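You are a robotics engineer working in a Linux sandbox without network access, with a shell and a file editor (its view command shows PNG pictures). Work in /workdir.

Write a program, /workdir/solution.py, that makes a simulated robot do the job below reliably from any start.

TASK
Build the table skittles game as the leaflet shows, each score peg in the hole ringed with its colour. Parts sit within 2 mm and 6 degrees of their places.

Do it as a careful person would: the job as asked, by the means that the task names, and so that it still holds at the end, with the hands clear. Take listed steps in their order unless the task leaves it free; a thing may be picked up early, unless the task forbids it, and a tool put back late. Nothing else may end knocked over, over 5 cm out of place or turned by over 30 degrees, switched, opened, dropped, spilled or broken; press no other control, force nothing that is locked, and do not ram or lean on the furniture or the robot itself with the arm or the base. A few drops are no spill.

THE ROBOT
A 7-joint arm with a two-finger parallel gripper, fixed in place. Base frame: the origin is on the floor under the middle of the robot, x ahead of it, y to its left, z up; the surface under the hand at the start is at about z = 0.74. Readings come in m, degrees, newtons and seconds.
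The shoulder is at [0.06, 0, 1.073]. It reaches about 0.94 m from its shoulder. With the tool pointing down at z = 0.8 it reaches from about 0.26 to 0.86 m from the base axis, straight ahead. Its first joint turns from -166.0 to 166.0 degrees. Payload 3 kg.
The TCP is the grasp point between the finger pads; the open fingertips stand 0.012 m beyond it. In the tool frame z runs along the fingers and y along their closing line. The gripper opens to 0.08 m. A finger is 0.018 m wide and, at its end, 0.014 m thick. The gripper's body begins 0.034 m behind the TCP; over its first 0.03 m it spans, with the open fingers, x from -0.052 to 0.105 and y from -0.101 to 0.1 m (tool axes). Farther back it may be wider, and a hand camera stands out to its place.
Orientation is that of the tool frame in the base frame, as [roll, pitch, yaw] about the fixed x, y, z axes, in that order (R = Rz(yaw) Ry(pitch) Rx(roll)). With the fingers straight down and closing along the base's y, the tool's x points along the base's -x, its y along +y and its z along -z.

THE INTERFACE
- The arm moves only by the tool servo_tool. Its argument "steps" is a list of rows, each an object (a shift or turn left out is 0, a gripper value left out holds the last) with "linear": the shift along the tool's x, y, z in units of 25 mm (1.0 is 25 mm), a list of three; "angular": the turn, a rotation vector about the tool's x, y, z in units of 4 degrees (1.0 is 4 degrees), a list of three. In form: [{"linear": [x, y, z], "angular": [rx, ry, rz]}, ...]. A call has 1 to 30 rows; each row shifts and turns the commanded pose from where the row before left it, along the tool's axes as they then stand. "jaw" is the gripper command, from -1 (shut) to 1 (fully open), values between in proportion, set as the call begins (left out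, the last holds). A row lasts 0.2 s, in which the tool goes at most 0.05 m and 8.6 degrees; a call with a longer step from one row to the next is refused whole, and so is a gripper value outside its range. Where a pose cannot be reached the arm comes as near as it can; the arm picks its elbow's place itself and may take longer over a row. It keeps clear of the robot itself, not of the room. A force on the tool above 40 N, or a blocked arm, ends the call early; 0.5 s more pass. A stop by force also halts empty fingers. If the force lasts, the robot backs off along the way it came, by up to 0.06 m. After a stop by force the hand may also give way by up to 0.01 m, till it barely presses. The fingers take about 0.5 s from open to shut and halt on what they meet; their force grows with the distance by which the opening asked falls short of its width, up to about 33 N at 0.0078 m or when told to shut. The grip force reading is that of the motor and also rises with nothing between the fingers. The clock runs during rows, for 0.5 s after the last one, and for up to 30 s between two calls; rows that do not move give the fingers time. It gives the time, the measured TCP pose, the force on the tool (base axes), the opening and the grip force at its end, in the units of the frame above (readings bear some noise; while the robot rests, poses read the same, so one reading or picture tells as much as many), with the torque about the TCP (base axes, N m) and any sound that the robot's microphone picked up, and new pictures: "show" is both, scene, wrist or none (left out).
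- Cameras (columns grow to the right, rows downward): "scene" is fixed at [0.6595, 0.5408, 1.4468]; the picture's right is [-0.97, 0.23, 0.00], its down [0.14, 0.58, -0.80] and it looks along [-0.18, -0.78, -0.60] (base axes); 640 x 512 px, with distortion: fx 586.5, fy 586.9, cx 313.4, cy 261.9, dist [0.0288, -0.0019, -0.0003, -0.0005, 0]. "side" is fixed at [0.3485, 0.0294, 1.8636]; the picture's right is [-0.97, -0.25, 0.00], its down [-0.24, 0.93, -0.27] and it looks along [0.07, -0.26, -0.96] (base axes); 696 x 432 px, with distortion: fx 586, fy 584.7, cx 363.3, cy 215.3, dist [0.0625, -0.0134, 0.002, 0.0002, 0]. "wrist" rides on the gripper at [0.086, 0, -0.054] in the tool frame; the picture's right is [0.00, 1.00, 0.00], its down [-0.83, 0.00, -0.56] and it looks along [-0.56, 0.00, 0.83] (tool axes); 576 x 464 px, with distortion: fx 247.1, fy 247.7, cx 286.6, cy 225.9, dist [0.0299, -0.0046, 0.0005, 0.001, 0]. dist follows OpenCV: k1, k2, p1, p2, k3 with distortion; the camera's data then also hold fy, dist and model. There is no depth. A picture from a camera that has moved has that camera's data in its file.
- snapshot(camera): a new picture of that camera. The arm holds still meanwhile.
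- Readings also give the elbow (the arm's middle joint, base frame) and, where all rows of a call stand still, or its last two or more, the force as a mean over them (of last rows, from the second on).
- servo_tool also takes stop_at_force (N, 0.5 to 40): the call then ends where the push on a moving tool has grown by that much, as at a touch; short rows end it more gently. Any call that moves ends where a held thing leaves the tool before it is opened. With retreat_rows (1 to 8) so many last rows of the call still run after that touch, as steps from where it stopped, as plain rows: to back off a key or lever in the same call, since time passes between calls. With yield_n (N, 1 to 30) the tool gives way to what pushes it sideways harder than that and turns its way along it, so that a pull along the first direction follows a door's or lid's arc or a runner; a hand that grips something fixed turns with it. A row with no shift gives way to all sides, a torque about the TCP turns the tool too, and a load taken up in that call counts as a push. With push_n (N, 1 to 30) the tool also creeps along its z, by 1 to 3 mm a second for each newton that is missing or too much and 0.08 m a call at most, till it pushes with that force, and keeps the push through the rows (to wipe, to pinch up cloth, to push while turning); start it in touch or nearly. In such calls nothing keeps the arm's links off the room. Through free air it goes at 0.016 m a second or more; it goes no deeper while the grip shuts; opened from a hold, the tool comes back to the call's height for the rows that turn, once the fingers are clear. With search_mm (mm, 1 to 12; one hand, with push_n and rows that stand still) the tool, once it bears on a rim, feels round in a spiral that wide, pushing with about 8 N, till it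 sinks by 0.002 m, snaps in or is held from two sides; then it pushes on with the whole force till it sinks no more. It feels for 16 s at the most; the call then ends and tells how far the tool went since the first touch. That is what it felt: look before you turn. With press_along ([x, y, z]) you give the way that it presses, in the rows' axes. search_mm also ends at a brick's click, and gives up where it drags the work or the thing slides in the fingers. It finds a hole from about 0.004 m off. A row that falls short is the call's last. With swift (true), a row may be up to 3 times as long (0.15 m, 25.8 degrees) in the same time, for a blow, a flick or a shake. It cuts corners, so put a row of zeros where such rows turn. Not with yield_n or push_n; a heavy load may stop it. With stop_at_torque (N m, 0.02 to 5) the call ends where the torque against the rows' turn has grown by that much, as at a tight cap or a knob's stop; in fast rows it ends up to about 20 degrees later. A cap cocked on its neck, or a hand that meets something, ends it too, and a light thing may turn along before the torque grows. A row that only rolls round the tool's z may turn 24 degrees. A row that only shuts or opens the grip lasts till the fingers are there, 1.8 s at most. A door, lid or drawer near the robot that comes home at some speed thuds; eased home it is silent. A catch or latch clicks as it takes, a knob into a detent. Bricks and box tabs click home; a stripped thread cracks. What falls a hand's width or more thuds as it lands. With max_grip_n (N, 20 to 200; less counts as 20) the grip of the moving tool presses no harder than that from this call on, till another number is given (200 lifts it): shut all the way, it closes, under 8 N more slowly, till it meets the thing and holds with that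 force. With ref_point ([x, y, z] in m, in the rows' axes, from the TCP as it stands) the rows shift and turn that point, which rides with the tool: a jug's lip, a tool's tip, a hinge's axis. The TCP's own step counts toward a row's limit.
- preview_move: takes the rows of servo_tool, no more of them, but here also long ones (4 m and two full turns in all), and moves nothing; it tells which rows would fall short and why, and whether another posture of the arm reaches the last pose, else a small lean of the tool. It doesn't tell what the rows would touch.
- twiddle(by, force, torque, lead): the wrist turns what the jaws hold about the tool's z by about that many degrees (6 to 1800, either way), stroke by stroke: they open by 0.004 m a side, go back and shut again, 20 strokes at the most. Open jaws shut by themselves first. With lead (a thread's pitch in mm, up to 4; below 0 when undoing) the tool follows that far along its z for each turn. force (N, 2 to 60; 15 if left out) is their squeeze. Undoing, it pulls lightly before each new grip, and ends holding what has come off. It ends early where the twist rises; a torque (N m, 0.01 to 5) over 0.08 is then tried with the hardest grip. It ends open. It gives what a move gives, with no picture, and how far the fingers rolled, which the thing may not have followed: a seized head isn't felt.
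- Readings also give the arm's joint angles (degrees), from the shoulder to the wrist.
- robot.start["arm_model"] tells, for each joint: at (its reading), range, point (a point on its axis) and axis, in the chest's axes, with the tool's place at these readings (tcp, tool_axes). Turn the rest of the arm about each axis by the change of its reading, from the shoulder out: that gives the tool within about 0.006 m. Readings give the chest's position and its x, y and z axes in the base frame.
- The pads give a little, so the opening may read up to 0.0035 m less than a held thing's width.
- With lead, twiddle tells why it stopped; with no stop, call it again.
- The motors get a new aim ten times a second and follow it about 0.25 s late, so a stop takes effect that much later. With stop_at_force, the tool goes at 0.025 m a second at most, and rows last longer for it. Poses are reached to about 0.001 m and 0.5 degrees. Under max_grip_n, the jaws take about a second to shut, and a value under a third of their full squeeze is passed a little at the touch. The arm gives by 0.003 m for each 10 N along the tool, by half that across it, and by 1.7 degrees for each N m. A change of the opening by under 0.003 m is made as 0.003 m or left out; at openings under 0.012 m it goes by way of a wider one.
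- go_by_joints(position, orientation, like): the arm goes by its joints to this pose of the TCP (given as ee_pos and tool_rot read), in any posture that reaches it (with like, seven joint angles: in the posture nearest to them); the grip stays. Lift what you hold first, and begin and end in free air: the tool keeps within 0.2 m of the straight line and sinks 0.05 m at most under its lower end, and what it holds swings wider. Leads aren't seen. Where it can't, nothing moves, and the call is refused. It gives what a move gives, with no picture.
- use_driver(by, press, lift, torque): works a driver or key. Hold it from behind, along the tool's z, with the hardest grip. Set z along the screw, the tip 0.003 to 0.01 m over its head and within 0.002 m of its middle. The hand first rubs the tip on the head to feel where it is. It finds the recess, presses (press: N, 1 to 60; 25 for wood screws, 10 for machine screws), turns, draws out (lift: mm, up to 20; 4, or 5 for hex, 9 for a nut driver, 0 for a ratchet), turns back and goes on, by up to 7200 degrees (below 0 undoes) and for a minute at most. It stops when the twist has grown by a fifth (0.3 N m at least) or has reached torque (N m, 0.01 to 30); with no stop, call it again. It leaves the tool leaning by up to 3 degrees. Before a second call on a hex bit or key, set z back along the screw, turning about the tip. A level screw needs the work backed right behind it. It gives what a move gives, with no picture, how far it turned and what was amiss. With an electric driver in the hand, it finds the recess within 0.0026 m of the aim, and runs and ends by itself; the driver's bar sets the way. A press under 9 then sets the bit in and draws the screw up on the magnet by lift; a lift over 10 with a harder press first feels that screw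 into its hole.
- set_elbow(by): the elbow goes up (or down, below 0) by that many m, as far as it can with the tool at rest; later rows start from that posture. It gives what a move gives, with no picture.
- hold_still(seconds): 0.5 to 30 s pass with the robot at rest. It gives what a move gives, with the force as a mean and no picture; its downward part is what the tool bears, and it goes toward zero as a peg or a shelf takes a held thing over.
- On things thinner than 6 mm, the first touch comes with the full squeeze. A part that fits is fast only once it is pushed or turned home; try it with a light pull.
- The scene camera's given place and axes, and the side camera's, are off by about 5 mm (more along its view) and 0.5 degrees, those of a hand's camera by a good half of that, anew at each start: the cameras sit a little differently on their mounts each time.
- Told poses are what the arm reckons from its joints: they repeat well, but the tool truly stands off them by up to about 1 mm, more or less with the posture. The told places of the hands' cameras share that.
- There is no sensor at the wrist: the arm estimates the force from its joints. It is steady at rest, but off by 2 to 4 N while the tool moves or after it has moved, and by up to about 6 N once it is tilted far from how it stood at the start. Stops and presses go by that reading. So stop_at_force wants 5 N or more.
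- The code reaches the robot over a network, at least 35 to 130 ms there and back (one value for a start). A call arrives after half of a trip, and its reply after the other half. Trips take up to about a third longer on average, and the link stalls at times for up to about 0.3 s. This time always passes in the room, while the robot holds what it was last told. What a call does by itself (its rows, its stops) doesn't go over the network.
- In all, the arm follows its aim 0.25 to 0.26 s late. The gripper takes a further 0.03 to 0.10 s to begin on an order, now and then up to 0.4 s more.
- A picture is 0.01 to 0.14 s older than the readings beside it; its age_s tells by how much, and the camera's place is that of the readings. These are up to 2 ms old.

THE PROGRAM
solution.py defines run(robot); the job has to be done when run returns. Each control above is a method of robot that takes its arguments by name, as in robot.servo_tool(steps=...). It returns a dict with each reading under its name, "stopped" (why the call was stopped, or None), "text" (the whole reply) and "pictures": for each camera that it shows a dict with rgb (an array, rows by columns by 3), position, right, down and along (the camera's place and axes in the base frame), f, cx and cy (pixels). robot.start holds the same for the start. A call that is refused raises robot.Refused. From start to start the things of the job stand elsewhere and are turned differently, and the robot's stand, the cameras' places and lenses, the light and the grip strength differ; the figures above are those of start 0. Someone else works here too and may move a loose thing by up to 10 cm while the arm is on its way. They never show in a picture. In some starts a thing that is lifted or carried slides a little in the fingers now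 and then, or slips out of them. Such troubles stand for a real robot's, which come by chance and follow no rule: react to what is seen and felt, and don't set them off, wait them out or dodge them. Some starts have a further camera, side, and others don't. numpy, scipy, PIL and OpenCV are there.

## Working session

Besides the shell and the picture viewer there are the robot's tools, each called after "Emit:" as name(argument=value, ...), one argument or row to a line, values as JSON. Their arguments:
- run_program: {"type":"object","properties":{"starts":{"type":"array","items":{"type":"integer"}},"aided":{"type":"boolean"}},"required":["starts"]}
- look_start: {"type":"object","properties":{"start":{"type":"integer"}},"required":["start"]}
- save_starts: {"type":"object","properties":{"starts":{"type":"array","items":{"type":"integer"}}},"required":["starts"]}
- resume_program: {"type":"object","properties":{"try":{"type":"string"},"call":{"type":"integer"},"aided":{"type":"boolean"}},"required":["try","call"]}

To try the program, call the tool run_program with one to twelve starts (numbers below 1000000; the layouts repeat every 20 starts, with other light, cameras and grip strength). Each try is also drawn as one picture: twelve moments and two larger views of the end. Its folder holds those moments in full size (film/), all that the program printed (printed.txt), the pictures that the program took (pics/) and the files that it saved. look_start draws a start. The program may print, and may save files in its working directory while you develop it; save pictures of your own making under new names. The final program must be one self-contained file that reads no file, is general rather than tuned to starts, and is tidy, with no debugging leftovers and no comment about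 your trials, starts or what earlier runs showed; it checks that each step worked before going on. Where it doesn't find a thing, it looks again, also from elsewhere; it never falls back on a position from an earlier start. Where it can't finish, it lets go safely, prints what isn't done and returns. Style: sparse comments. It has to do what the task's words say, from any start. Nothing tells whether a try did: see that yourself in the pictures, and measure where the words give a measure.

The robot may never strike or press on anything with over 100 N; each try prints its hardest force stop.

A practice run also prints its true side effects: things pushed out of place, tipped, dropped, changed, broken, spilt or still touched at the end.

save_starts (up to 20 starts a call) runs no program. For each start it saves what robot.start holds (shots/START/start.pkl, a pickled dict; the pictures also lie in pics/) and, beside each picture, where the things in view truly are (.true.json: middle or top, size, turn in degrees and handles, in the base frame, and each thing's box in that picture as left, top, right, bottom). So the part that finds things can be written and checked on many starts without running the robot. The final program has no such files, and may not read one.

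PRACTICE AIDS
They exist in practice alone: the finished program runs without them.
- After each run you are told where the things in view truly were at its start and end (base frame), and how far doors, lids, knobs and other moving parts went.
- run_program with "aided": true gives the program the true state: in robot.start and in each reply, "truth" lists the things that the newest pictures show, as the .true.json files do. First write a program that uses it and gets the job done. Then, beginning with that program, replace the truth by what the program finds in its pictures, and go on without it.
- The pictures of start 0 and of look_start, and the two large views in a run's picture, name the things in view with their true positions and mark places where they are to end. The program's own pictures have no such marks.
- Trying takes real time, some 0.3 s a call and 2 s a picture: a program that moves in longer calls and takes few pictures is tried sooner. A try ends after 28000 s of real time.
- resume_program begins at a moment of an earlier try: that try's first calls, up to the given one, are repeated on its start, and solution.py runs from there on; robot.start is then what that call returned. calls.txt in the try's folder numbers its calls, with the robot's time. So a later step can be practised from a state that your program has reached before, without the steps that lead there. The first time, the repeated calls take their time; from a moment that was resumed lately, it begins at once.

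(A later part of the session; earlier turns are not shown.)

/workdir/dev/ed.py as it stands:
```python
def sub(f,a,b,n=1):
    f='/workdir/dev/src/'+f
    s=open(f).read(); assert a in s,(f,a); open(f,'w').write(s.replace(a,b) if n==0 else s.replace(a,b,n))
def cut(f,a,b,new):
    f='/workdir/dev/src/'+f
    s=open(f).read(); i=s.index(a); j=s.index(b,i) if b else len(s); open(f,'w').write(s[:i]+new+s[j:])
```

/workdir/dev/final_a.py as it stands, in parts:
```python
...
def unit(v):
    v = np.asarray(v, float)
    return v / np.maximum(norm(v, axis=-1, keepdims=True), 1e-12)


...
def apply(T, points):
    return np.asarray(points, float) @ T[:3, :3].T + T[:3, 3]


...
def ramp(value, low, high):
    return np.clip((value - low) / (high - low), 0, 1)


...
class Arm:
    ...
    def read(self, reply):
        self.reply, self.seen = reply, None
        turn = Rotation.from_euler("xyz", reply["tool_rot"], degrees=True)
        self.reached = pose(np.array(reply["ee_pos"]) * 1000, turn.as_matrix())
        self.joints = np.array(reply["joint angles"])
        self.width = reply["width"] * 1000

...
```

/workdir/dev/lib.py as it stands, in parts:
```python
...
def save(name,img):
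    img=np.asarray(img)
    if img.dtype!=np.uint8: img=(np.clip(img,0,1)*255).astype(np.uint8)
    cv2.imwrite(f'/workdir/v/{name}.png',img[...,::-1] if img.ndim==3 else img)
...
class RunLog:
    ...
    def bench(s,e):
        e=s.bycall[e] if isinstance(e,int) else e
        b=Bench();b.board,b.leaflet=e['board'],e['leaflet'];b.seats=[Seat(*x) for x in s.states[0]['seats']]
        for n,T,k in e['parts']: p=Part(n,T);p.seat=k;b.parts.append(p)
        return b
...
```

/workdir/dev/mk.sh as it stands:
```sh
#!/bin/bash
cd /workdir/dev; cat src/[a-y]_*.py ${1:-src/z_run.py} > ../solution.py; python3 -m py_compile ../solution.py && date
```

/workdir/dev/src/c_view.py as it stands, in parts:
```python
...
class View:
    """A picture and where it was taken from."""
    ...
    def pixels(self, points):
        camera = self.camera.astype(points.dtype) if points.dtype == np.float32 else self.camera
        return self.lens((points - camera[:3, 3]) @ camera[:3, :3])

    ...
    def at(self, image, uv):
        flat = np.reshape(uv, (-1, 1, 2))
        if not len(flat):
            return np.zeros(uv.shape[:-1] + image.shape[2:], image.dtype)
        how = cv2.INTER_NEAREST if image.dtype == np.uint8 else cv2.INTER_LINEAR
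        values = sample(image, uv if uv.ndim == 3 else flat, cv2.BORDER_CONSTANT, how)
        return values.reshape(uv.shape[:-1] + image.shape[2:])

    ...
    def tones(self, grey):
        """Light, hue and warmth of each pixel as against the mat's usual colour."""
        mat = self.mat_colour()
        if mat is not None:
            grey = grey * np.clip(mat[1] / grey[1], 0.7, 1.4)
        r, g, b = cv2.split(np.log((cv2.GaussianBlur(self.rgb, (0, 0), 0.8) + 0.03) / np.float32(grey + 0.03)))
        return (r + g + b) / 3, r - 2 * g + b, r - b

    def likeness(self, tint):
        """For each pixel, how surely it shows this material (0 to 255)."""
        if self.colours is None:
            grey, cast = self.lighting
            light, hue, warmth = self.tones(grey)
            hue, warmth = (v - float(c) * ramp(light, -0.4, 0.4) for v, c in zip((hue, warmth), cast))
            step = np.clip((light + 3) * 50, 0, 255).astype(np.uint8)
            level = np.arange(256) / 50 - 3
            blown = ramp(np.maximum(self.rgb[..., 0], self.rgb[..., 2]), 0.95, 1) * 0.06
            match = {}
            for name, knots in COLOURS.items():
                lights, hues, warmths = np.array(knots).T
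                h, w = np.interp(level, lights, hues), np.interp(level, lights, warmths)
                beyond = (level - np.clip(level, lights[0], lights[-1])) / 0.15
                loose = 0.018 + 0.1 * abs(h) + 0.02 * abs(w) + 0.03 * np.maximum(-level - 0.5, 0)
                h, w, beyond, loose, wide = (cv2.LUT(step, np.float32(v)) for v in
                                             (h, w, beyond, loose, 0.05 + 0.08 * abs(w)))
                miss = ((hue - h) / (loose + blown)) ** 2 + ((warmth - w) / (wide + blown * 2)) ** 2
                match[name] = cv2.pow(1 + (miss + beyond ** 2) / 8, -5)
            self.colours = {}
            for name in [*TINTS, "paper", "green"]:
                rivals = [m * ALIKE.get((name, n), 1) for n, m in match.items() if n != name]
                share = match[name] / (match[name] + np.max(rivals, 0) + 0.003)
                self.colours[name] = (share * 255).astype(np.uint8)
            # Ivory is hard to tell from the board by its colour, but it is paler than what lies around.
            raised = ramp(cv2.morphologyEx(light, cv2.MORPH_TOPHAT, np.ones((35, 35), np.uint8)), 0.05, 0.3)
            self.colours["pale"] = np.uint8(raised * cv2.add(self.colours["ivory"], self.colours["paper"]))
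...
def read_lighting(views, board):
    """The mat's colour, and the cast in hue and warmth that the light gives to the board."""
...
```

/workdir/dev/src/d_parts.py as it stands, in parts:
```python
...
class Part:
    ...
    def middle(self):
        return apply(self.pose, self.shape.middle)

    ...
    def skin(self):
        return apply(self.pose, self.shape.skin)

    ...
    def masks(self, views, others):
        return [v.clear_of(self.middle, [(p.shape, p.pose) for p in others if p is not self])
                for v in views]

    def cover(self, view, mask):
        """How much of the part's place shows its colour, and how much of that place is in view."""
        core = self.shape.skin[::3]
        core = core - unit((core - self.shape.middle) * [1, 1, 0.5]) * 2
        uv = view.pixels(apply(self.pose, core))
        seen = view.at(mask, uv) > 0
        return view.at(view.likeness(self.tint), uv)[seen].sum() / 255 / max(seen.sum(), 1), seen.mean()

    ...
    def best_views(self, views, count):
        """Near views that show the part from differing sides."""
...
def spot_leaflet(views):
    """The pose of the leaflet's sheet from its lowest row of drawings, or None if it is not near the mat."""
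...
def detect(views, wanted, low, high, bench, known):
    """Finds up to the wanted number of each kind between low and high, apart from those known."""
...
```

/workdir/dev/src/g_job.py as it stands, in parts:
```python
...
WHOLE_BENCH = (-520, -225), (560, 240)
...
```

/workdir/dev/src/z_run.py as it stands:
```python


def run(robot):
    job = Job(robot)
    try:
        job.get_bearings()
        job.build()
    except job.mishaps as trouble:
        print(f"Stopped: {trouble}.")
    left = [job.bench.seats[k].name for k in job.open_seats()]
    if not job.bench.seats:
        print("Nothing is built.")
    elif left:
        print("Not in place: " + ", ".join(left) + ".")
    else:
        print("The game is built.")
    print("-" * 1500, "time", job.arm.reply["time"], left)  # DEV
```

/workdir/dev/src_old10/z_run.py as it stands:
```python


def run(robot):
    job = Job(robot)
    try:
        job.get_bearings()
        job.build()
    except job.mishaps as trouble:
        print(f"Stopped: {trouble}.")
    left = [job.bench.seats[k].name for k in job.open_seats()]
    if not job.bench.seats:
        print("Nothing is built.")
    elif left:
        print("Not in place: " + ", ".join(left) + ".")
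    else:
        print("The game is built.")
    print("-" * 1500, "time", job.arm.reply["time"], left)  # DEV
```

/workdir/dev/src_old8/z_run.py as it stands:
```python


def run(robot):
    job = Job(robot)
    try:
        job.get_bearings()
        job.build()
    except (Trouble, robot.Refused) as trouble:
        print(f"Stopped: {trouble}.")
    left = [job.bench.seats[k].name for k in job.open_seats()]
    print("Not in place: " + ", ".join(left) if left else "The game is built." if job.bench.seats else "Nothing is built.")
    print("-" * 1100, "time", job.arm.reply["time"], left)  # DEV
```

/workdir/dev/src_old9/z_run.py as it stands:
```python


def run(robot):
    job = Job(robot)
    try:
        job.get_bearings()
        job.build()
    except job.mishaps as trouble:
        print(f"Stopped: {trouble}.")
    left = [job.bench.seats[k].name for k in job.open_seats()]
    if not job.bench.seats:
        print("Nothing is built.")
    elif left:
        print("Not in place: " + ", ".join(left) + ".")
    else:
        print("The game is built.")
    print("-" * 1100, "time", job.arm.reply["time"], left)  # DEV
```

```bash
cd /workdir; cat dev/src/d_parts.py; cat /tmp/t12.py
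```

```text
# ---------------------------------------------------------------- finding the parts

class Part:
    def __init__(self, name, T):
        self.name, self.pose = name, T
        _, self.shape, self.tint, self.rests = KINDS[name]
        self.met = self.quality = 0.0  # the share of its edges that a fit found; that times its colour's cover
        self.seat = None  # the number of its seat, once it is there
        self.inspected = False  # whether it has been seen from close by where it now is
        self.doubts = 0  # how often a picture from above has not shown it there

    @property
    def middle(self):
        return apply(self.pose, self.shape.middle)

    @property
    def skin(self):
        return apply(self.pose, self.shape.skin)

    @property
    def tilt(self):
        """How far it is tipped from standing as it does in the game."""
        return min(angle((self.pose @ S)[:3, 2], Z) for S in self.shape.symmetries[:4])

    @property
    def is_plain(self):
        """Whether the last fit showed it beyond doubt."""
        return self.met > 0.52 and self.quality > 0.18

    @property
    def is_tricky(self):
        """Whether pictures from afar tell too little to take it by."""
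        return self.name == "post" or self.tilt > 0.5 or self.quality < 0.45

    def gap(self, other):
        return cKDTree(self.skin).query(other.skin)[0].min()

    def apart(self, T):
        """How far its surface would move on going to the pose T."""
        points = self.shape.middle * [[0], [2]] if self.shape.round else self.shape.hulls[0]
        return min(norm(apply(T @ S, points) - apply(self.pose, points), axis=1).max()
                   for S in self.shape.symmetries[:4])

    def overlaps(self, other):
        core = (self.shape.skin - self.shape.middle) * 0.8 + self.shape.middle
        inside = other.shape.depth(apply(inv(other.pose) @ self.pose, core)) > 0
        return inside.mean() > 0.1 or norm(self.middle - other.middle) < 8

    def masks(self, views, others):
        return [v.clear_of(self.middle, [(p.shape, p.pose) for p in others if p is not self])
                for v in views]

    def cover(self, view, mask):
        """How much of the part's place shows its colour, and how much of that place is in view."""
        core = self.shape.skin[::3]
        core = core - unit((core - self.shape.middle) * [1, 1, 0.5]) * 2
        uv = view.pixels(apply(self.pose, core))
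        seen = view.at(mask, uv) > 0
        return view.at(view.likeness(self.tint), uv)[seen].sum() / 255 / max(seen.sum(), 1), seen.mean()

    def covers(self, views, others):
        """The cover in each view that has most of the part's place in sight."""
        return [cover for cover, seen in map(self.cover, views, self.masks(views, others)) if seen > 0.6]

    def is_there(self, views, others):
        """Whether the views show the part at its pose."""
        found = Part(self.name, self.pose)
        found.refit(views, (2, 2, 1, 2, 2, 2), (4, 3, 2, 1.5), [p for p in others if p is not self])
        NOTE.append("%s(%.1f q%.2f m%.2f)" % (self.name[:2], self.apart(found.pose), found.quality, found.met))  # DEV
        return found.met > 0.43 and self.apart(found.pose) < 4

    def best_views(self, views, count):
        """Near views that show the part from differing sides."""
        views = [v for v in views if (v.at(v.free, v.pixels(self.skin[::7])) > 0).mean() > 0.6]
        worth = np.array([1 / norm(v.eye - self.middle) for v in views])
        rays = np.array([unit(v.eye - self.middle) for v in views])
        chosen = []
        for _ in range(min(count, len(views))):
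            k = worth.argmax()
            chosen.append(views[k])
            worth *= 0.5 + 0.5 * ramp(norm(rays - rays[k], axis=1), 0, 0.6)
            worth[k] = 0
        return chosen

    def refit(self, views, sigma, reaches, others=(), axes=None):
        """Fits the pose to the views; sigma is the prior spread along and about the axes."""
        T, masks = self.pose, self.masks(views, others)
        axes = pose(self.middle) if axes is None else axes
        free, back = np.flatnonzero(sigma), inv(axes) @ T

        def moved(x):
            return axes @ motion(np.bincount(free, x, 6)) @ back

        x, met, count = fit(self.shape, views, lambda x, v: v.inverse @ moved(x),
                            np.array(sigma)[free], reaches, masks, self.tint)
        self.pose = moved(x)
        cover = np.array([self.cover(v, m)[0] for v, m in zip(views, masks)])
        self.quality = (met * cover) @ count / max(count.sum(), 40)
        self.met = met @ count / max(count.sum(), 1)
        return self.quality

    def converge(self, views, others, board):
        """Fits a roughly known pose, starting afresh from poses nearby while the fit is poor."""
        views, first, middle = self.best_views(views, 5), self.pose, self.middle
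        yaw = 4 if self.tint == "rail" else 30
        starts = [about(middle, spin(Z, turn)) @ first for turn in (0, yaw, -yaw)]
        if self.tint == "rail":
            starts += [first @ about(self.shape.middle, spin(X, roll)) for roll in (25, -25)]
        if self.shape.round and 75 < self.tilt < 105:
            starts += [about(middle, spin(Z, turn)) @ first @ shift(z=along)
                       for turn, along in ((180, 0), (180, 12), (180, -12), (0, 12), (0, -12))]
        for step in (bearing(t) * 7 for t in range(0, 360, 60)):
            starts.append(pose(step + Z * (ground(middle + step, board) - ground(middle, board))) @ first)
        best = -1, 0, first
        for k, self.pose in enumerate(starts):
            self.refit(views, (5, 5, 2.5, 4, 4, 5), (5, 3, 2), others)
            best = max(best, (self.quality, self.met, self.pose), key=lambda b: b[0])
            if best[0] > 0.55 or (k == 2 and best[0] < 0.12):
                break
        self.quality, self.met, self.pose = best

    def refine(self, views, others):
        if self.name == "post":
            self.find_grooves(views, others)
        self.refit(views, (3, 3, 2, 4, 4, 4), (3, 2, 1.5), others)
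        self.settle()

    def settle(self, slack=2.0):
        """Puts the part exactly into the resting pose that it is near, if there is one."""
        if self.shape.round:
            facing = spin(Z, heading(self.pose[:3, 2]) + 90)
            self.pose = pose(self.pose[:3, 3]) @ facing @ spin(X, self.tilt)
            turn = facing @ spin(X, min(self.rests, key=lambda t: abs(t - self.tilt)))
        else:
            up = max(np.vstack([self.pose[:3, :3].T, -self.pose[:3, :3].T]), key=lambda a: a[2])
            turn = swing(up, Z) @ pose((0, 0, 0), self.pose[:3, :3])
        T = resting(self.shape, *self.middle[:2], 0, turn)
        lift = self.middle[2] - apply(T, self.shape.middle)[2]
        if self.apart(shift(z=lift) @ T) < slack:
            level = min((0, MAT_TOP, BOARD_TOP), key=lambda z: abs(z - lift))
            self.pose = shift(z=level if abs(level - lift) < slack else lift) @ T

    def find_grooves(self, views, others=()):
        """Turns a post's pose to put its grooves where they show."""
        contrast, weight = np.zeros((2, len(GROOVE_PROBES)))
        for view, mask in zip(views, self.masks(views, others)):
            light = np.log(view.rgb[..., :2].mean(-1) + 0.03)
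            for k, (points, normal) in enumerate(GROOVE_PROBES):
                points = apply(self.pose, points)
                facing = unit(view.eye - points[0, 0]) @ self.pose[:3, :3] @ normal
                uv = view.pixels(points)
                if facing > 0.25 and view.at(mask, uv).all():
                    *mouth, left, right = view.at(light, uv).mean(1)
                    w = (facing * 250 / norm(view.eye - self.middle)) ** 2
                    contrast[k] += w * min(max(min(left, right) - min(mouth), max(mouth) - max(left, right)), 0.5)
                    weight[k] += w
        sign = (contrast - 0.2 * weight) / np.maximum(weight, 0.6)
        scores = [sign @ [POST.depth(apply(inv(T), points[0, 0] - normal)) < 0
                          for points, normal in GROOVE_PROBES] for T in POST_TURNS]
        self.pose = self.pose @ POST_TURNS[np.argmax(scores)]
        self.sure, self.scores = np.diff(np.sort(scores))[-1], scores  # DEV


POST_TURNS = [about(POST.middle, spin(X, flip) @ spin(Z, yaw))
              for flip in (0, 180) for yaw in (0, 90, 180, 270)]


def groove_probes():
    """Places on a post where a groove may open, as lines across its mouth and beside it, with their normal."""
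    patches = [([(11, 0, z) for z in (3, 5, 7)], X), ([(11, 0, z) for z in (41, 43, 45)], X),
               ([(11, 0, z) for z in (18, 24, 30)], X),
               ([(x, 0, 48) for x in (7.5, 8, 8.5)], Z), ([(x, 0, 0) for x in (7.5, 8, 8.5)], -Z)]
    across = Y * np.array([0, -1.5, 1.5, -3, 3, -7.6, 7.6])[:, None, None]
    return [(apply(T, line + across), T[:3, :3] @ normal) for T in POST_TURNS[:4] for line, normal in patches]


GROOVE_PROBES = groove_probes()


def spot_leaflet(views):
    """The pose of the leaflet's sheet from its lowest row of drawings, or None if it is not near the mat."""
    u, w = np.meshgrid(np.arange(-520, 521, 4), np.arange(8, 85, 4))
    plane = np.float32(np.stack([u, 0 * u, w], -1))
    pattern = np.ones((77, 401), np.float32)
    for shade, outline in DRAWINGS:
        cv2.fillConvexPoly(pattern, np.int32(outline) + [200, -8], shade)
    pattern = cv2.GaussianBlur(pattern, (0, 0), 2)[::4, ::4]
    images = [np.dstack([cv2.GaussianBlur(v.rgb[..., 2], (0, 0), 1.2), np.ones_like(v.free)]) * v.free[..., None]
              for v in views]

    def match(place):
        T = shift(0, place[0]) @ spin(Z, place[1]) @ LEAFLET_LEAN
        points = np.float32(apply(T, plane))
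        total, weight = cv2.split(sum(view.at(image, view.pixels(points)) for view, image in zip(views, images)))
        sheet = (total + 0.05 * total.sum() / (weight.sum() + 1)) / (weight + 0.05)
        score = cv2.matchTemplate(sheet, pattern, cv2.TM_CCOEFF_NORMED)[0]
        return score.max(), place, T @ shift(u[0, score.argmax()] + 200)

    _, (y, yaw), _ = max(map(match, itertools.product(range(130, 351, 12), range(-32, 33, 4))), key=lambda m: m[0])
    score, _, T = max(map(match, itertools.product(range(y - 10, y + 11, 2), range(yaw - 3, yaw + 4))),
                      key=lambda m: m[0])
    spot_leaflet.score = score  # DEV
    return T if score > 0.6 else None


def evidence(views, points, tints):
    """For each material, how well all views agree on it at each height over a grid of points."""
    total = np.zeros((len(LAYERS), *points.shape[:2], len(tints) + 1), np.float32)
    for view in views:
        planes = np.dstack([view.likeness(tint) * view.free for tint in tints] + [view.free * 255])
        for k, z in enumerate(LAYERS):
            layer = np.float32(points + Z * z)
            nearness = 1 / (((layer - np.float32(view.eye)) ** 2).sum(-1, keepdims=True) / 9e4 + 0.5)
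            total[k] += sample(planes, view.pixels(layer), cv2.BORDER_CONSTANT) * nearness
    share = ramp(total[..., :-1] / (total[..., -1:] + 10), 0.3, 0.85) * ramp(total[..., -1:], 100, 300)
    return {tint: np.ascontiguousarray(share[..., k]) for k, tint in enumerate(tints)}


GRID, LAYER = 3.0, 4.5
LAYERS = np.arange(LAYER / 2, 104, LAYER)
LEANS = 30, 50, 65, 80, 110


def likely_poses(shape, tilt, points, level, volume):
    """Where a shape resting at this tilt best fills the evidence, with none of it beside."""
    length = np.ptp(shape.skin, axis=0).max()
    half = int(length / 2 / GRID + 4)
    ticks = np.arange(-half, half + 1) * GRID
    grid = np.stack(np.meshgrid(LAYERS[:16], ticks, ticks, indexing="ij")[::-1], -1)
    areas = []
    for base in np.unique(level):
        layers = volume[int(base / LAYER):]
        filled = np.nonzero((level == base) & (layers.max(0) > 0.3))
        if len(filled[0]):
            areas.append((base, layers, tuple(slice(max(v.min() - half, 0), v.max() + half + 1) for v in filled)))
    best, yaws = np.zeros((2, *level.shape), np.float32)
    span = (360 if tilt else 1) if shape.round else 90 if shape is POST and not tilt else 180
    for yaw in np.arange(0, span, 4 if length > 100 else 15):
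        depth = shape.depth(apply(inv(resting(shape, 0, 0, 0, spin(Z, yaw) @ spin(X, tilt))), grid))
        inside = depth > 0.5
        beside = (depth < -3.5) & (depth > -9) & inside.any((1, 2))[:, None, None]
        kernel = np.float32(inside / inside.sum() - beside / beside.sum())
        for base, layers, box in areas:
            score = sum(cv2.filter2D(layer[box], -1, k, borderType=cv2.BORDER_CONSTANT)
                        for layer, k in zip(layers, kernel) if k.any()) * (level[box] == base)
            yaws[box][score > best[box]] = yaw
            best[box] = np.maximum(best[box], score)
    peaks = sorted(zip(*np.nonzero((best == ndimage.maximum_filter(best, 7)) & (best > 0.15))),
                   key=lambda p: -best[p])
    return [resting(shape, *points[p][:2], level[p], spin(Z, yaws[p]) @ spin(X, tilt)) for p in peaks]


def erase(volume, points, part):
    """Takes out of the evidence what this part accounts for."""
    near = over(points, part.skin.min(0) - 4, part.skin.max(0) + 4)
    depth = part.shape.depth(apply(inv(part.pose), points[near] + Z * LAYERS[:, None, None]))
    volume[:, near] *= depth < -3


def detect(views, wanted, low, high, bench, known):
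    """Finds up to the wanted number of each kind between low and high, apart from those known."""
    x, y = np.meshgrid(np.arange(low[0], high[0], GRID), np.arange(low[1], high[1], GRID))
    points = np.stack([x, y, np.zeros_like(x)], -1)
    volumes = evidence(views, points, sorted({KINDS[name].tint for name in wanted} | {"pale"}))
    level = ground(points, bench.board)
    room = np.all([box_distance(points, *box) > 3 for box in SIDE_BOARDS], axis=0)
    if bench.leaflet is not None:
        room &= box_distance(apply(inv(bench.leaflet), points), (-215, -5, -20), (215, 400, 400)) > 0
    found = list(known)
    for name, count in wanted.items():
        _, shape, tint, rests = KINDS[name]
        choice = []
        # What is not plainly found at rest may lie close to others or lean on something.
        for tilts, cue, enough in ((rests, tint, 0.45), (rests + LEANS, "pale" if tint == "ivory" else tint, 0.2)):
            volume = volumes[cue] * room
            for part in found:
                if part.tint == tint:
                    erase(volume, points, part)
            for tilt in tilts:
                parts = [Part(name, T) for T in likely_poses(shape, tilt, points, level, volume)]
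                parts = [p for p in parts if not any(map(p.overlaps, found))]
                on_board = [p for p in parts if bench.is_on_board(p)]
                for part in [p for p in parts if p not in on_board][:count + 3] + on_board[:count + 3]:
                    part.converge(views, found, bench.board)
                    if part.is_plain or sum(norm(part.middle - place) < 50 for place in bench.blanks) < 2:
                        choice.append(part)
            for part in sorted(choice, key=lambda p: -p.quality * p.met):
                if count and part.quality > enough and not any(map(part.overlaps, found)):
                    found.append(part)
                    count -= 1
            if not count:
                break
        detect.log = getattr(detect, "log", [])[-200:] + choice  # DEV
    for part in found[len(known):]:
        part.refine(part.best_views(views, 7), found)
    return found[len(known):]

exec(open('/workdir/dev/lib.py').read())
cv2.setNumThreads(1)
for arg in sys.argv[1:]:
    run,gain=arg.split(':')
    vs,_=pickle.load(open(f'/tmp/sv/{run}.pkl','rb'))
    vs=[View(dict(v[0],rgb=np.uint8(np.clip(v[0]['rgb']*float(gain),0,255))),*v[1:]) for v in vs]
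    R=RunLog(run);e1=[e for e in R.log if e['lighting'] is not None and e['parts']][0];b=R.bench(e1);ref=b.parts;b.parts=[]
    L=read_lighting(vs,b.board)
    for v in vs: v.lighting=L
    b.leaflet=spot_leaflet(vs)
    t=time.process_time();f=detect(vs,b.missing(),*WHOLE_BENCH,b,b.parts)
    ok=lambda p,L:any(q.name==p.name and norm(q.middle-p.middle)<6 for q in L)
    print(arg,L,len(f),'%.0fs'%(time.process_time()-t),'missed',[(p.name,p.middle.round().tolist()) for p in ref if not ok(p,f)],'extra',[(p.name,p.middle.round().tolist(),round(p.quality,2),round(p.met,2)) for p in f if not ok(p,ref)],'low',[(p.name[:2],round(p.quality,2),round(p.met,2)) for p in f if p.quality<.45],flush=True)
```

```bash
cd /workdir; ls /tmp/sv; cat > /tmp/t13.py <<'E'
exec(open('/workdir/dev/lib.py').read())
cv2.setNumThreads(1)
for arg in sys.argv[1:]:
    run,gain=arg.split(':')
    vs,_=pickle.load(open(f'/tmp/sv/{run}.pkl','rb'))
    vs=[View(dict(v[0],rgb=np.uint8(np.clip(v[0]['rgb']*float(gain),0,255))),*v[1:]) for v in vs]
    R=RunLog(run);e1=[e for e in R.log if e['lighting'] is not None and e['parts']][0];b=R.bench(e1);ref=b.parts
    L=read_lighting(vs,b.board)
    print(arg,L)
    for v in vs: v.lighting=L
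    for p in ref:
        if p.tint not in('rail','post'): continue
        rows=[];cov=[]
        for v,m in zip(vs,p.masks(vs,ref)):
            core=p.shape.skin[::3];core=core-unit((core-p.shape.middle)*[1,1,.5])*2
            uv=v.pixels(apply(p.pose,core));seen=v.at(m,uv)>0
            if seen.mean()<.6: continue
            t=v.at(np.dstack([*v.tones(L[0]),v.rgb]),uv)[seen];rows.append(t);cov.append(p.cover(v,m)[0])
        t=np.vstack(rows)
        print(' ',p.name,np.round(np.median(t,0),2),'blown %.2f'%(t[:,3]>.97).mean(),np.round(cov,2))
E
dev/mk.sh; python3 /tmp/t13.py 036_start62:1.0 036_start62:1.4 037_start74:1.0 037_start72:1.4
```

```text
033_start40.pkl
033_start43.pkl
033_start45.pkl
033_start51.pkl
033_start52.pkl
033_start53.pkl
033_start54.pkl
033_start55.pkl
033_start56.pkl
033_start57.pkl
033_start58.pkl
033_start59.pkl
036_start60.pkl
036_start61.pkl
036_start62.pkl
036_start63.pkl
036_start64.pkl
036_start65.pkl
036_start66.pkl
036_start67.pkl
036_start68.pkl
036_start69.pkl
036_start70.pkl
036_start71.pkl
037_start72.pkl
037_start73.pkl
037_start74.pkl
037_start75.pkl
037_start76.pkl
037_start77.pkl
037_start78.pkl
037_start79.pkl
037_start80.pkl
037_start81.pkl
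037_start82.pkl
037_start86.pkl
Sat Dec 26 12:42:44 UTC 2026
036_start62:1.0 (array([0.33, 0.32, 0.3 ], dtype=float32), array([-0.01, -0.  ]))
  long rail [0.28 0.12 0.72 0.61 0.43 0.28] blown 0.00 [0.82 0.83 0.84 0.71]
  long rail [0.37 0.11 0.65 0.71 0.47 0.32] blown 0.00 [0.81 0.8  0.8  0.71]
  short rail [0.1  0.1  0.69 0.56 0.36 0.24] blown 0.00 [0.84 0.85 0.84 0.71 0.85 0.88 0.86]
  short rail [0.23 0.11 0.73 0.61 0.38 0.26] blown 0.00 [0.91 0.73 0.79 0.8  0.84 0.93]
  post [-0.08  0.16  0.53  0.39  0.28  0.21] blown 0.00 [0.86 0.85 0.86 0.8 ]
  post [-0.57  0.14  0.64  0.26  0.15  0.1 ] blown 0.00 [0.55 0.61 0.79 0.74 0.75 0.77]
  post [-0.43  0.16  0.6   0.27  0.17  0.12] blown 0.00 [0.75 0.84 0.73 0.68 0.82 0.85]
  post [-0.61  0.19  0.62  0.21  0.13  0.09] blown 0.00 [0.87 0.64 0.54 0.63 0.88]
036_start62:1.4 (array([0.46, 0.45, 0.42], dtype=float32), array([-0.  ,  0.05]))
  long rail [0.29 0.11 0.71 0.86 0.59 0.39] blown 0.49 [0.75 0.73 0.58 0.45]
  long rail [0.36 0.08 0.61 0.98 0.65 0.44] blown 0.50 [0.57 0.51 0.47 0.39]
  short rail [0.1  0.09 0.67 0.78 0.5  0.34] blown 0.42 [0.72 0.73 0.67 0.55 0.39 0.6  0.62]
  short rail [0.23 0.11 0.73 0.85 0.53 0.36] blown 0.35 [0.73 0.64 0.7  0.62 0.81 0.64]
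  post [-0.09  0.17  0.54  0.55  0.39  0.3 ] blown 0.00 [0.89 0.86 0.84 0.76]
  post [-0.6   0.15  0.67  0.36  0.21  0.14] blown 0.01 [0.48 0.53 0.74 0.67 0.69 0.72]
  post [-0.45  0.18  0.64  0.37  0.24  0.17] blown 0.00 [0.7  0.81 0.64 0.62 0.78 0.87]
  post [-0.64  0.2   0.66  0.3   0.19  0.13] blown 0.00 [0.83 0.6  0.49 0.6  0.85]
037_start74:1.0 (array([0.5 , 0.51, 0.49], dtype=float32), array([-0.01, -0.  ]))
  long rail [0.14 0.1  0.7  0.79 0.54 0.37] blown 0.20 [0.82 0.83 0.71 0.61]
  long rail [0.27 0.1  0.67 0.86 0.58 0.4 ] blown 0.19 [0.81 0.83 0.68 0.54]
  short rail [0.2  0.09 0.67 0.74 0.52 0.36] blown 0.15 [0.76 0.84 0.87 0.76 0.82 0.89 0.67]
  short rail [-0.09  0.1   0.69  0.6   0.36  0.24] blown 0.12 [0.92 0.94 0.38 0.71 0.9  0.81]
  post [-0.7   0.14  0.68  0.31  0.2   0.14] blown 0.00 [0.79 0.78 0.81 0.8  0.82 0.84]
  post [-0.53  0.16  0.65  0.35  0.23  0.16] blown 0.00 [0.78 0.74 0.86 0.87]
  post [-0.63  0.15  0.59  0.31  0.2   0.14] blown 0.00 [0.82 0.87 0.85 0.82 0.86 0.88]
  post [-0.31  0.14  0.61  0.41  0.28  0.21] blown 0.00 [0.77 0.78 0.74 0.87 0.82 0.85 0.83]
037_start72:1.4 (array([0.5 , 0.52, 0.49], dtype=float32), array([0.01, 0.  ]))
  long rail [0.28 0.09 0.64 0.95 0.67 0.47] blown 0.50 [0.63 0.68 0.45 0.34]
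  long rail [0.33 0.04 0.52 1.   0.75 0.53] blown 0.58 [0.48 0.52 0.33 0.21]
  short rail [0.32 0.11 0.59 0.96 0.67 0.49] blown 0.47 [0.81 0.91 0.68 0.29 0.41 0.4 ]
  short rail [0.21 0.05 0.6  0.9  0.64 0.45] blown 0.37 [0.67 0.73 0.67 0.52 0.34 0.43 0.31]
  post [-0.65  0.17  0.59  0.35  0.23  0.18] blown 0.00 [0.71 0.65 0.69 0.74 0.78 0.85]
  post [-0.62  0.18  0.64  0.32  0.19  0.13] blown 0.00 [0.76 0.76 0.74 0.75 0.88]
  post [-0.46  0.16  0.64  0.43  0.28  0.2 ] blown 0.00 [0.73 0.8  0.72 0.75 0.85 0.83]
  post [-0.56  0.15  0.64  0.39  0.26  0.19] blown 0.00 [0.68 0.72 0.57 0.68 0.83 0.81 0.84]
```

```bash
cd /workdir; cp -r dev/src dev/src_old11; cat > /tmp/e1.py <<'E'
exec(open('/workdir/dev/ed.py').read())
sub('c_view.py','''                miss = ((hue - h) / (loose + blown)) ** 2 + ((warmth - w) / (wide + blown * 2)) ** 2
''','''                lost = cut_off * np.clip(w - warmth, 0, 0.35)
                miss = ((hue + lost - h) / (loose + blown)) ** 2 + ((warmth + lost - w) / (wide + blown * 2)) ** 2
''')
sub('c_view.py','''            match = {}
''','''            cut_off = ramp(self.rgb[..., 0], 0.95, 1)  # where red is stronger than the camera can show
            match = {}
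''')
E
python3 /tmp/e1.py; dev/mk.sh; python3 /tmp/t13.py 036_start62:1.4 037_start74:1.0 037_start72:1.4 | grep -v post; (python3 /tmp/t12.py 036_start62:1.4 036_start61:1.4 037_start74:1.0 > /tmp/o1 2>&1 & python3 /tmp/t12.py 037_start72:1.4 036_start63:1.25 036_start63:1.0 > /tmp/o2 2>&1; wait); cat /tmp/o1 /tmp/o2
```

```text
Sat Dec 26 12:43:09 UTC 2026
036_start62:1.4 (array([0.46, 0.45, 0.42], dtype=float32), array([-0.  ,  0.05]))
  long rail [0.29 0.11 0.71 0.86 0.59 0.39] blown 0.49 [0.73 0.72 0.62 0.42]
  long rail [0.36 0.08 0.61 0.98 0.65 0.44] blown 0.50 [0.59 0.56 0.56 0.33]
  short rail [0.1  0.09 0.67 0.78 0.5  0.34] blown 0.42 [0.72 0.73 0.7  0.55 0.52 0.63 0.63]
  short rail [0.23 0.11 0.73 0.85 0.53 0.36] blown 0.35 [0.72 0.57 0.69 0.63 0.78 0.67]
037_start74:1.0 (array([0.5 , 0.51, 0.49], dtype=float32), array([-0.01, -0.  ]))
  long rail [0.14 0.1  0.7  0.79 0.54 0.37] blown 0.20 [0.82 0.83 0.71 0.63]
  long rail [0.27 0.1  0.67 0.86 0.58 0.4 ] blown 0.19 [0.81 0.83 0.69 0.58]
  short rail [0.2  0.09 0.67 0.74 0.52 0.36] blown 0.15 [0.77 0.84 0.87 0.77 0.82 0.89 0.68]
  short rail [-0.09  0.1   0.69  0.6   0.36  0.24] blown 0.12 [0.93 0.94 0.41 0.71 0.9  0.85]
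037_start72:1.4 (array([0.5 , 0.52, 0.49], dtype=float32), array([0.01, 0.  ]))
  long rail [0.28 0.09 0.64 0.95 0.67 0.47] blown 0.50 [0.65 0.68 0.59 0.45]
  long rail [0.33 0.04 0.52 1.   0.75 0.53] blown 0.58 [0.59 0.6  0.49 0.21]
  short rail [0.32 0.11 0.59 0.96 0.67 0.49] blown 0.47 [0.82 0.91 0.75 0.29 0.48 0.52]
  short rail [0.21 0.05 0.6  0.9  0.64 0.45] blown 0.37 [0.71 0.75 0.72 0.6  0.42 0.53 0.45]
036_start62:1.4 (array([0.46, 0.45, 0.42], dtype=float32), array([-0.  ,  0.05])) 20 96s missed [('long rail', [-270.0, -151.0, 26.0]), ('short rail', [-341.0, 54.0, 23.0])] extra [('long rail', [-339.0, 29.0, 23.0], np.float64(0.46), np.float64(0.82)), ('short rail', [-286.0, -148.0, 22.0], np.float64(0.61), np.float64(0.94))] low [('po', np.float64(0.25), np.float64(0.42)), ('sk', np.float64(0.35), np.float64(0.97)), ('sk', np.float64(0.33), np.float64(0.94)), ('sk', np.float64(0.34), np.float64(0.84)), ('sk', np.float64(0.31), np.float64(0.93)), ('sk', np.float64(0.34), np.float64(0.86)), ('sk', np.float64(0.29), np.float64(0.9)), ('sk', np.float64(0.27), np.float64(0.81)), ('sk', np.float64(0.28), np.float64(0.6)), ('to', np.float64(0.31), np.float64(0.82))]
036_start61:1.4 (array([0.5 , 0.51, 0.49], dtype=float32), array([0.  , 0.04])) 20 59s missed [('skittle', [444.0, -37.0, 31.0]), ('skittle', [341.0, -180.0, 40.0])] extra [('skittle', [-102.0, -100.0, 32.0], np.float64(0.24), np.float64(0.53)), ('skittle', [-220.0, -61.0, 18.0], np.float64(0.2), np.float64(0.58))] low [('sk', np.float64(0.38), np.float64(0.95)), ('sk', np.float64(0.35), np.float64(0.96)), ('sk', np.float64(0.33), np.float64(0.96)), ('sk', np.float64(0.35), np.float64(0.74)), ('sk', np.float64(0.31), np.float64(0.96)), ('sk', np.float64(0.21), np.float64(0.69)), ('sk', np.float64(0.24), np.float64(0.53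)), ('sk', np.float64(0.2), np.float64(0.58)), ('to', np.float64(0.26), np.float64(0.82))]
037_start74:1.0 (array([0.5 , 0.51, 0.49], dtype=float32), array([-0.01, -0.  ])) 20 72s missed [] extra [] low [('sk', np.float64(0.36), np.float64(0.71)), ('sk', np.float64(0.39), np.float64(0.72)), ('to', np.float64(0.38), np.float64(0.75))]
037_start72:1.4 (array([0.5 , 0.52, 0.49], dtype=float32), array([0.01, 0.  ])) 20 63s missed [('skittle', [493.0, 48.0, 9.0]), ('skittle', [318.0, -173.0, 40.0]), ('skittle', [433.0, -60.0, 31.0])] extra [('skittle', [-320.0, -60.0, 17.0], np.float64(0.2), np.float64(0.55)), ('skittle', [-97.0, -100.0, 27.0], np.float64(0.21), np.float64(0.57)), ('skittle', [318.0, 48.0, 25.0], np.float64(0.15), np.float64(0.46))] low [('sk', np.float64(0.27), np.float64(0.93)), ('sk', np.float64(0.26), np.float64(0.96)), ('sk', np.float64(0.23), np.float64(0.95)), ('sk', np.float64(0.2), np.float64(0.97)), ('sk', np.float64(0.21), np.float64(0.93)), ('sk', np.float64(0.2), np.float64(0.55)), ('sk', np.float64(0.21), np.float64(0.57)), ('sk', np.float64(0.15), np.float64(0.46)), ('to', np.float64(0.34), np.float64(0.76))]
036_start63:1.25 (array([0.48, 0.49, 0.47], dtype=float32), array([0.01, 0.01])) 20 84s missed [('long rail', [-314.0, -179.0, 23.0]), ('short rail', [-269.0, -66.0, 26.0])] extra [('long rail', [-294.0, -66.0, 27.0], np.float64(0.36), np.float64(0.69)), ('short rail', [-285.0, -176.0, 21.0], np.float64(0.31), np.float64(0.85))] low [('lo', np.float64(0.36), np.float64(0.69)), ('sh', np.float64(0.31), np.float64(0.85)), ('sk', np.float64(0.44), np.float64(0.97)), ('sk', np.float64(0.4), np.float64(0.87)), ('sk', np.float64(0.41), np.float64(0.85)), ('sk', np.float64(0.33), np.float64(0.77))]
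036_start63:1.0 (array([0.38, 0.39, 0.37], dtype=float32), array([ 0.04, -0.03])) 20 29s missed [] extra [] low []
```

```bash
cd /workdir; cp dev/src_old11/c_view.py dev/src/c_view.py; dev/mk.sh; cat > /tmp/t14.py <<'E'
exec(open('/workdir/dev/lib.py').read())
cv2.setNumThreads(1)
ims=[]
for arg in sys.argv[1:]:
    run,gain=arg.split(':')
    vs,_=pickle.load(open(f'/tmp/sv/{run}.pkl','rb'))
    vs=[View(dict(v[0],rgb=np.uint8(np.clip(v[0]['rgb']*float(gain),0,255))),*v[1:]) for v in vs]
    R=RunLog(run);e1=[e for e in R.log if e['lighting'] is not None and e['parts']][0];b=R.bench(e1);ref=b.parts;b.parts=[]
    L=read_lighting(vs,b.board)
    for v in vs: v.lighting=L
    b.leaflet=spot_leaflet(vs)
    detect.log=[]
    f=detect(vs,{'long rail':2},*WHOLE_BENCH,b,b.parts)
    print(arg,[(p.name,p.middle.round().tolist()) for p in ref if p.tint=='rail'])
    for p in detect.log: print('   ',p.middle.round(),'%.2f %.2f tilt %.0f'%(p.quality,p.met,p.tilt))
    p=[p for p in ref if p.name=='long rail'][0]
    for v in p.best_views(vs,2):
        ims+= [np.uint8(v.rgb*255),np.dstack([v.likeness('rail')]*3)]
import PIL.Image as I
I.fromarray(np.vstack([np.hstack(ims[i:i+4]) for i in range(0,len(ims),4)])).save('v/railbright.png')
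E
python3 /tmp/t14.py 036_start62:1.4 036_start63:1.25
```

```text
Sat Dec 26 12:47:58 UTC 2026
036_start62:1.4 [('long rail', [-270.0, -108.0, 26.0]), ('long rail', [-270.0, -151.0, 26.0]), ('short rail', [-270.0, -66.0, 26.0]), ('short rail', [-341.0, 54.0, 23.0])]
    [-270. -108.   26.] 0.65 0.99 tilt 0
    [-344.   79.   23.] 0.37 0.69 tilt 0
    [-340.   41.   23.] 0.36 0.67 tilt 0
    [-339.   28.   23.] 0.43 0.76 tilt 0
    [-295.  -66.   26.] 0.30 0.66 tilt 0
    [-270.  -99.   15.] 0.21 0.39 tilt 65
    [-338.   28.   13.] 0.09 0.22 tilt 87
    [-343.   60.   17.] 0.08 0.22 tilt 87
    [-343.   61.   17.] 0.08 0.21 tilt 88
    [-344.   69.   16.] 0.08 0.23 tilt 86
    [-344.   79.   23.] 0.37 0.69 tilt 0
    [-340.   41.   23.] 0.36 0.67 tilt 0
    [-339.   28.   23.] 0.42 0.76 tilt 0
    [-295.  -66.   26.] 0.30 0.66 tilt 0
    [-338.   28.   13.] 0.09 0.22 tilt 87
    [-343.   60.   17.] 0.08 0.22 tilt 87
    [-343.   61.   17.] 0.08 0.21 tilt 88
    [-344.   69.   16.] 0.08 0.23 tilt 86
    [-295.  -66.   26.] 0.30 0.66 tilt 0
    [-288.  -66.   26.] 0.27 0.60 tilt 0
    [-283.  -66.   26.] 0.26 0.58 tilt 0
    [-280.  -66.   26.] 0.27 0.59 tilt 0
    [-295.  -61.   15.] 0.20 0.43 tilt 51
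    [-290.  -65.   14.] 0.19 0.33 tilt 24
    [-284.  -64.   13.] 0.22 0.41 tilt 21
    [-282.  -65.   14.] 0.19 0.34 tilt 21
    [-295.  -61.   15.] 0.19 0.43 tilt 58
    [-285.  -61.   15.] 0.18 0.41 tilt 58
    [-282.  -61.   15.] 0.18 0.39 tilt 58
    [-286.  -61.   15.] 0.18 0.40 tilt 58
    [-334.   61.   19.] 0.07 0.28 tilt 88
    [-331.   30.   18.] 0.09 0.32 tilt 88
    [-270. -142.   16.] 0.24 0.47 tilt 55
    [-328.   -1.   17.] 0.07 0.25 tilt 85
    [-338.   27.   18.] 0.09 0.23 tilt 74
    [-342.   57.   16.] 0.09 0.23 tilt 73
    [-344.   80.   16.] 0.11 0.27 tilt 73
    [-270. -140.   17.] 0.15 0.49 tilt 85
036_start63:1.25 [('long rail', [-381.0, -5.0, 23.0]), ('long rail', [-314.0, -179.0, 23.0]), ('short rail', [-237.0, -3.0, 23.0]), ('short rail', [-269.0, -66.0, 26.0])]
    [-381.   -6.   23.] 0.55 0.83 tilt 0
    [-294.  -66.   27.] 0.37 0.69 tilt 0
    [-245.  -66.   27.] 0.32 0.67 tilt 0
    [-231.   -2.   24.] 0.34 0.70 tilt 0
    [-261.  -10.   24.] 0.33 0.70 tilt 0
    [-392.    1.    8.] 0.30 0.48 tilt 71
    [-260.   -3.   13.] 0.12 0.33 tilt 86
    [-256.   -2.   14.] 0.12 0.32 tilt 84
    [-251.   -0.   13.] 0.12 0.31 tilt 85
    [-253.   -3.   16.] 0.08 0.21 tilt 82
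    [-282.  -66.   27.] 0.32 0.61 tilt 0
    [-282.  -66.   27.] 0.32 0.62 tilt 0
    [-245.  -66.   27.] 0.32 0.67 tilt 0
    [-294.  -66.   27.] 0.37 0.69 tilt 0
    [-260.   -3.   13.] 0.12 0.33 tilt 86
    [-256.   -2.   14.] 0.12 0.32 tilt 84
    [-251.   -0.   13.] 0.12 0.31 tilt 85
    [-253.   -3.   16.] 0.08 0.21 tilt 82
    [-240.   -4.   24.] 0.32 0.66 tilt 0
    [-275.  -66.   27.] 0.31 0.62 tilt 0
    [-275.  -66.   27.] 0.31 0.62 tilt 0
    [-245.  -66.   27.] 0.32 0.66 tilt 0
    [-220.    2.   24.] 0.36 0.69 tilt 1
    [-227.   -2.   19.] 0.24 0.45 tilt 15
    [-241.   -8.   24.] 0.21 0.38 tilt 22
    [-259.  -65.   15.] 0.28 0.53 tilt 24
    [-251.  -65.   15.] 0.29 0.54 tilt 23
    [-232.    0.   21.] 0.10 0.18 tilt 61
    [-256.   -7.   21.] 0.11 0.18 tilt 63
    [-256.  -62.   18.] 0.25 0.49 tilt 42
    [-251.  -62.   18.] 0.25 0.49 tilt 42
    [-218.   -3.   24.] 0.11 0.27 tilt 57
    [-256.  -76.   17.] 0.08 0.35 tilt 80
    [-255.  -76.   17.] 0.08 0.35 tilt 80
    [-255.  -76.   17.] 0.08 0.35 tilt 80
    [-248.  -76.   17.] 0.08 0.35 tilt 80
    [-220.   -8.   23.] 0.09 0.32 tilt 84
    [-261.  -65.   12.] 0.09 0.35 tilt 68
    [-255.  -65.   12.] 0.09 0.35 tilt 68
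    [-255.  -65.   12.] 0.09 0.35 tilt 66
    [-278.  -65.   11.] 0.10 0.37 tilt 68
    [-218.   -1.   20.] 0.08 0.23 tilt 68
```

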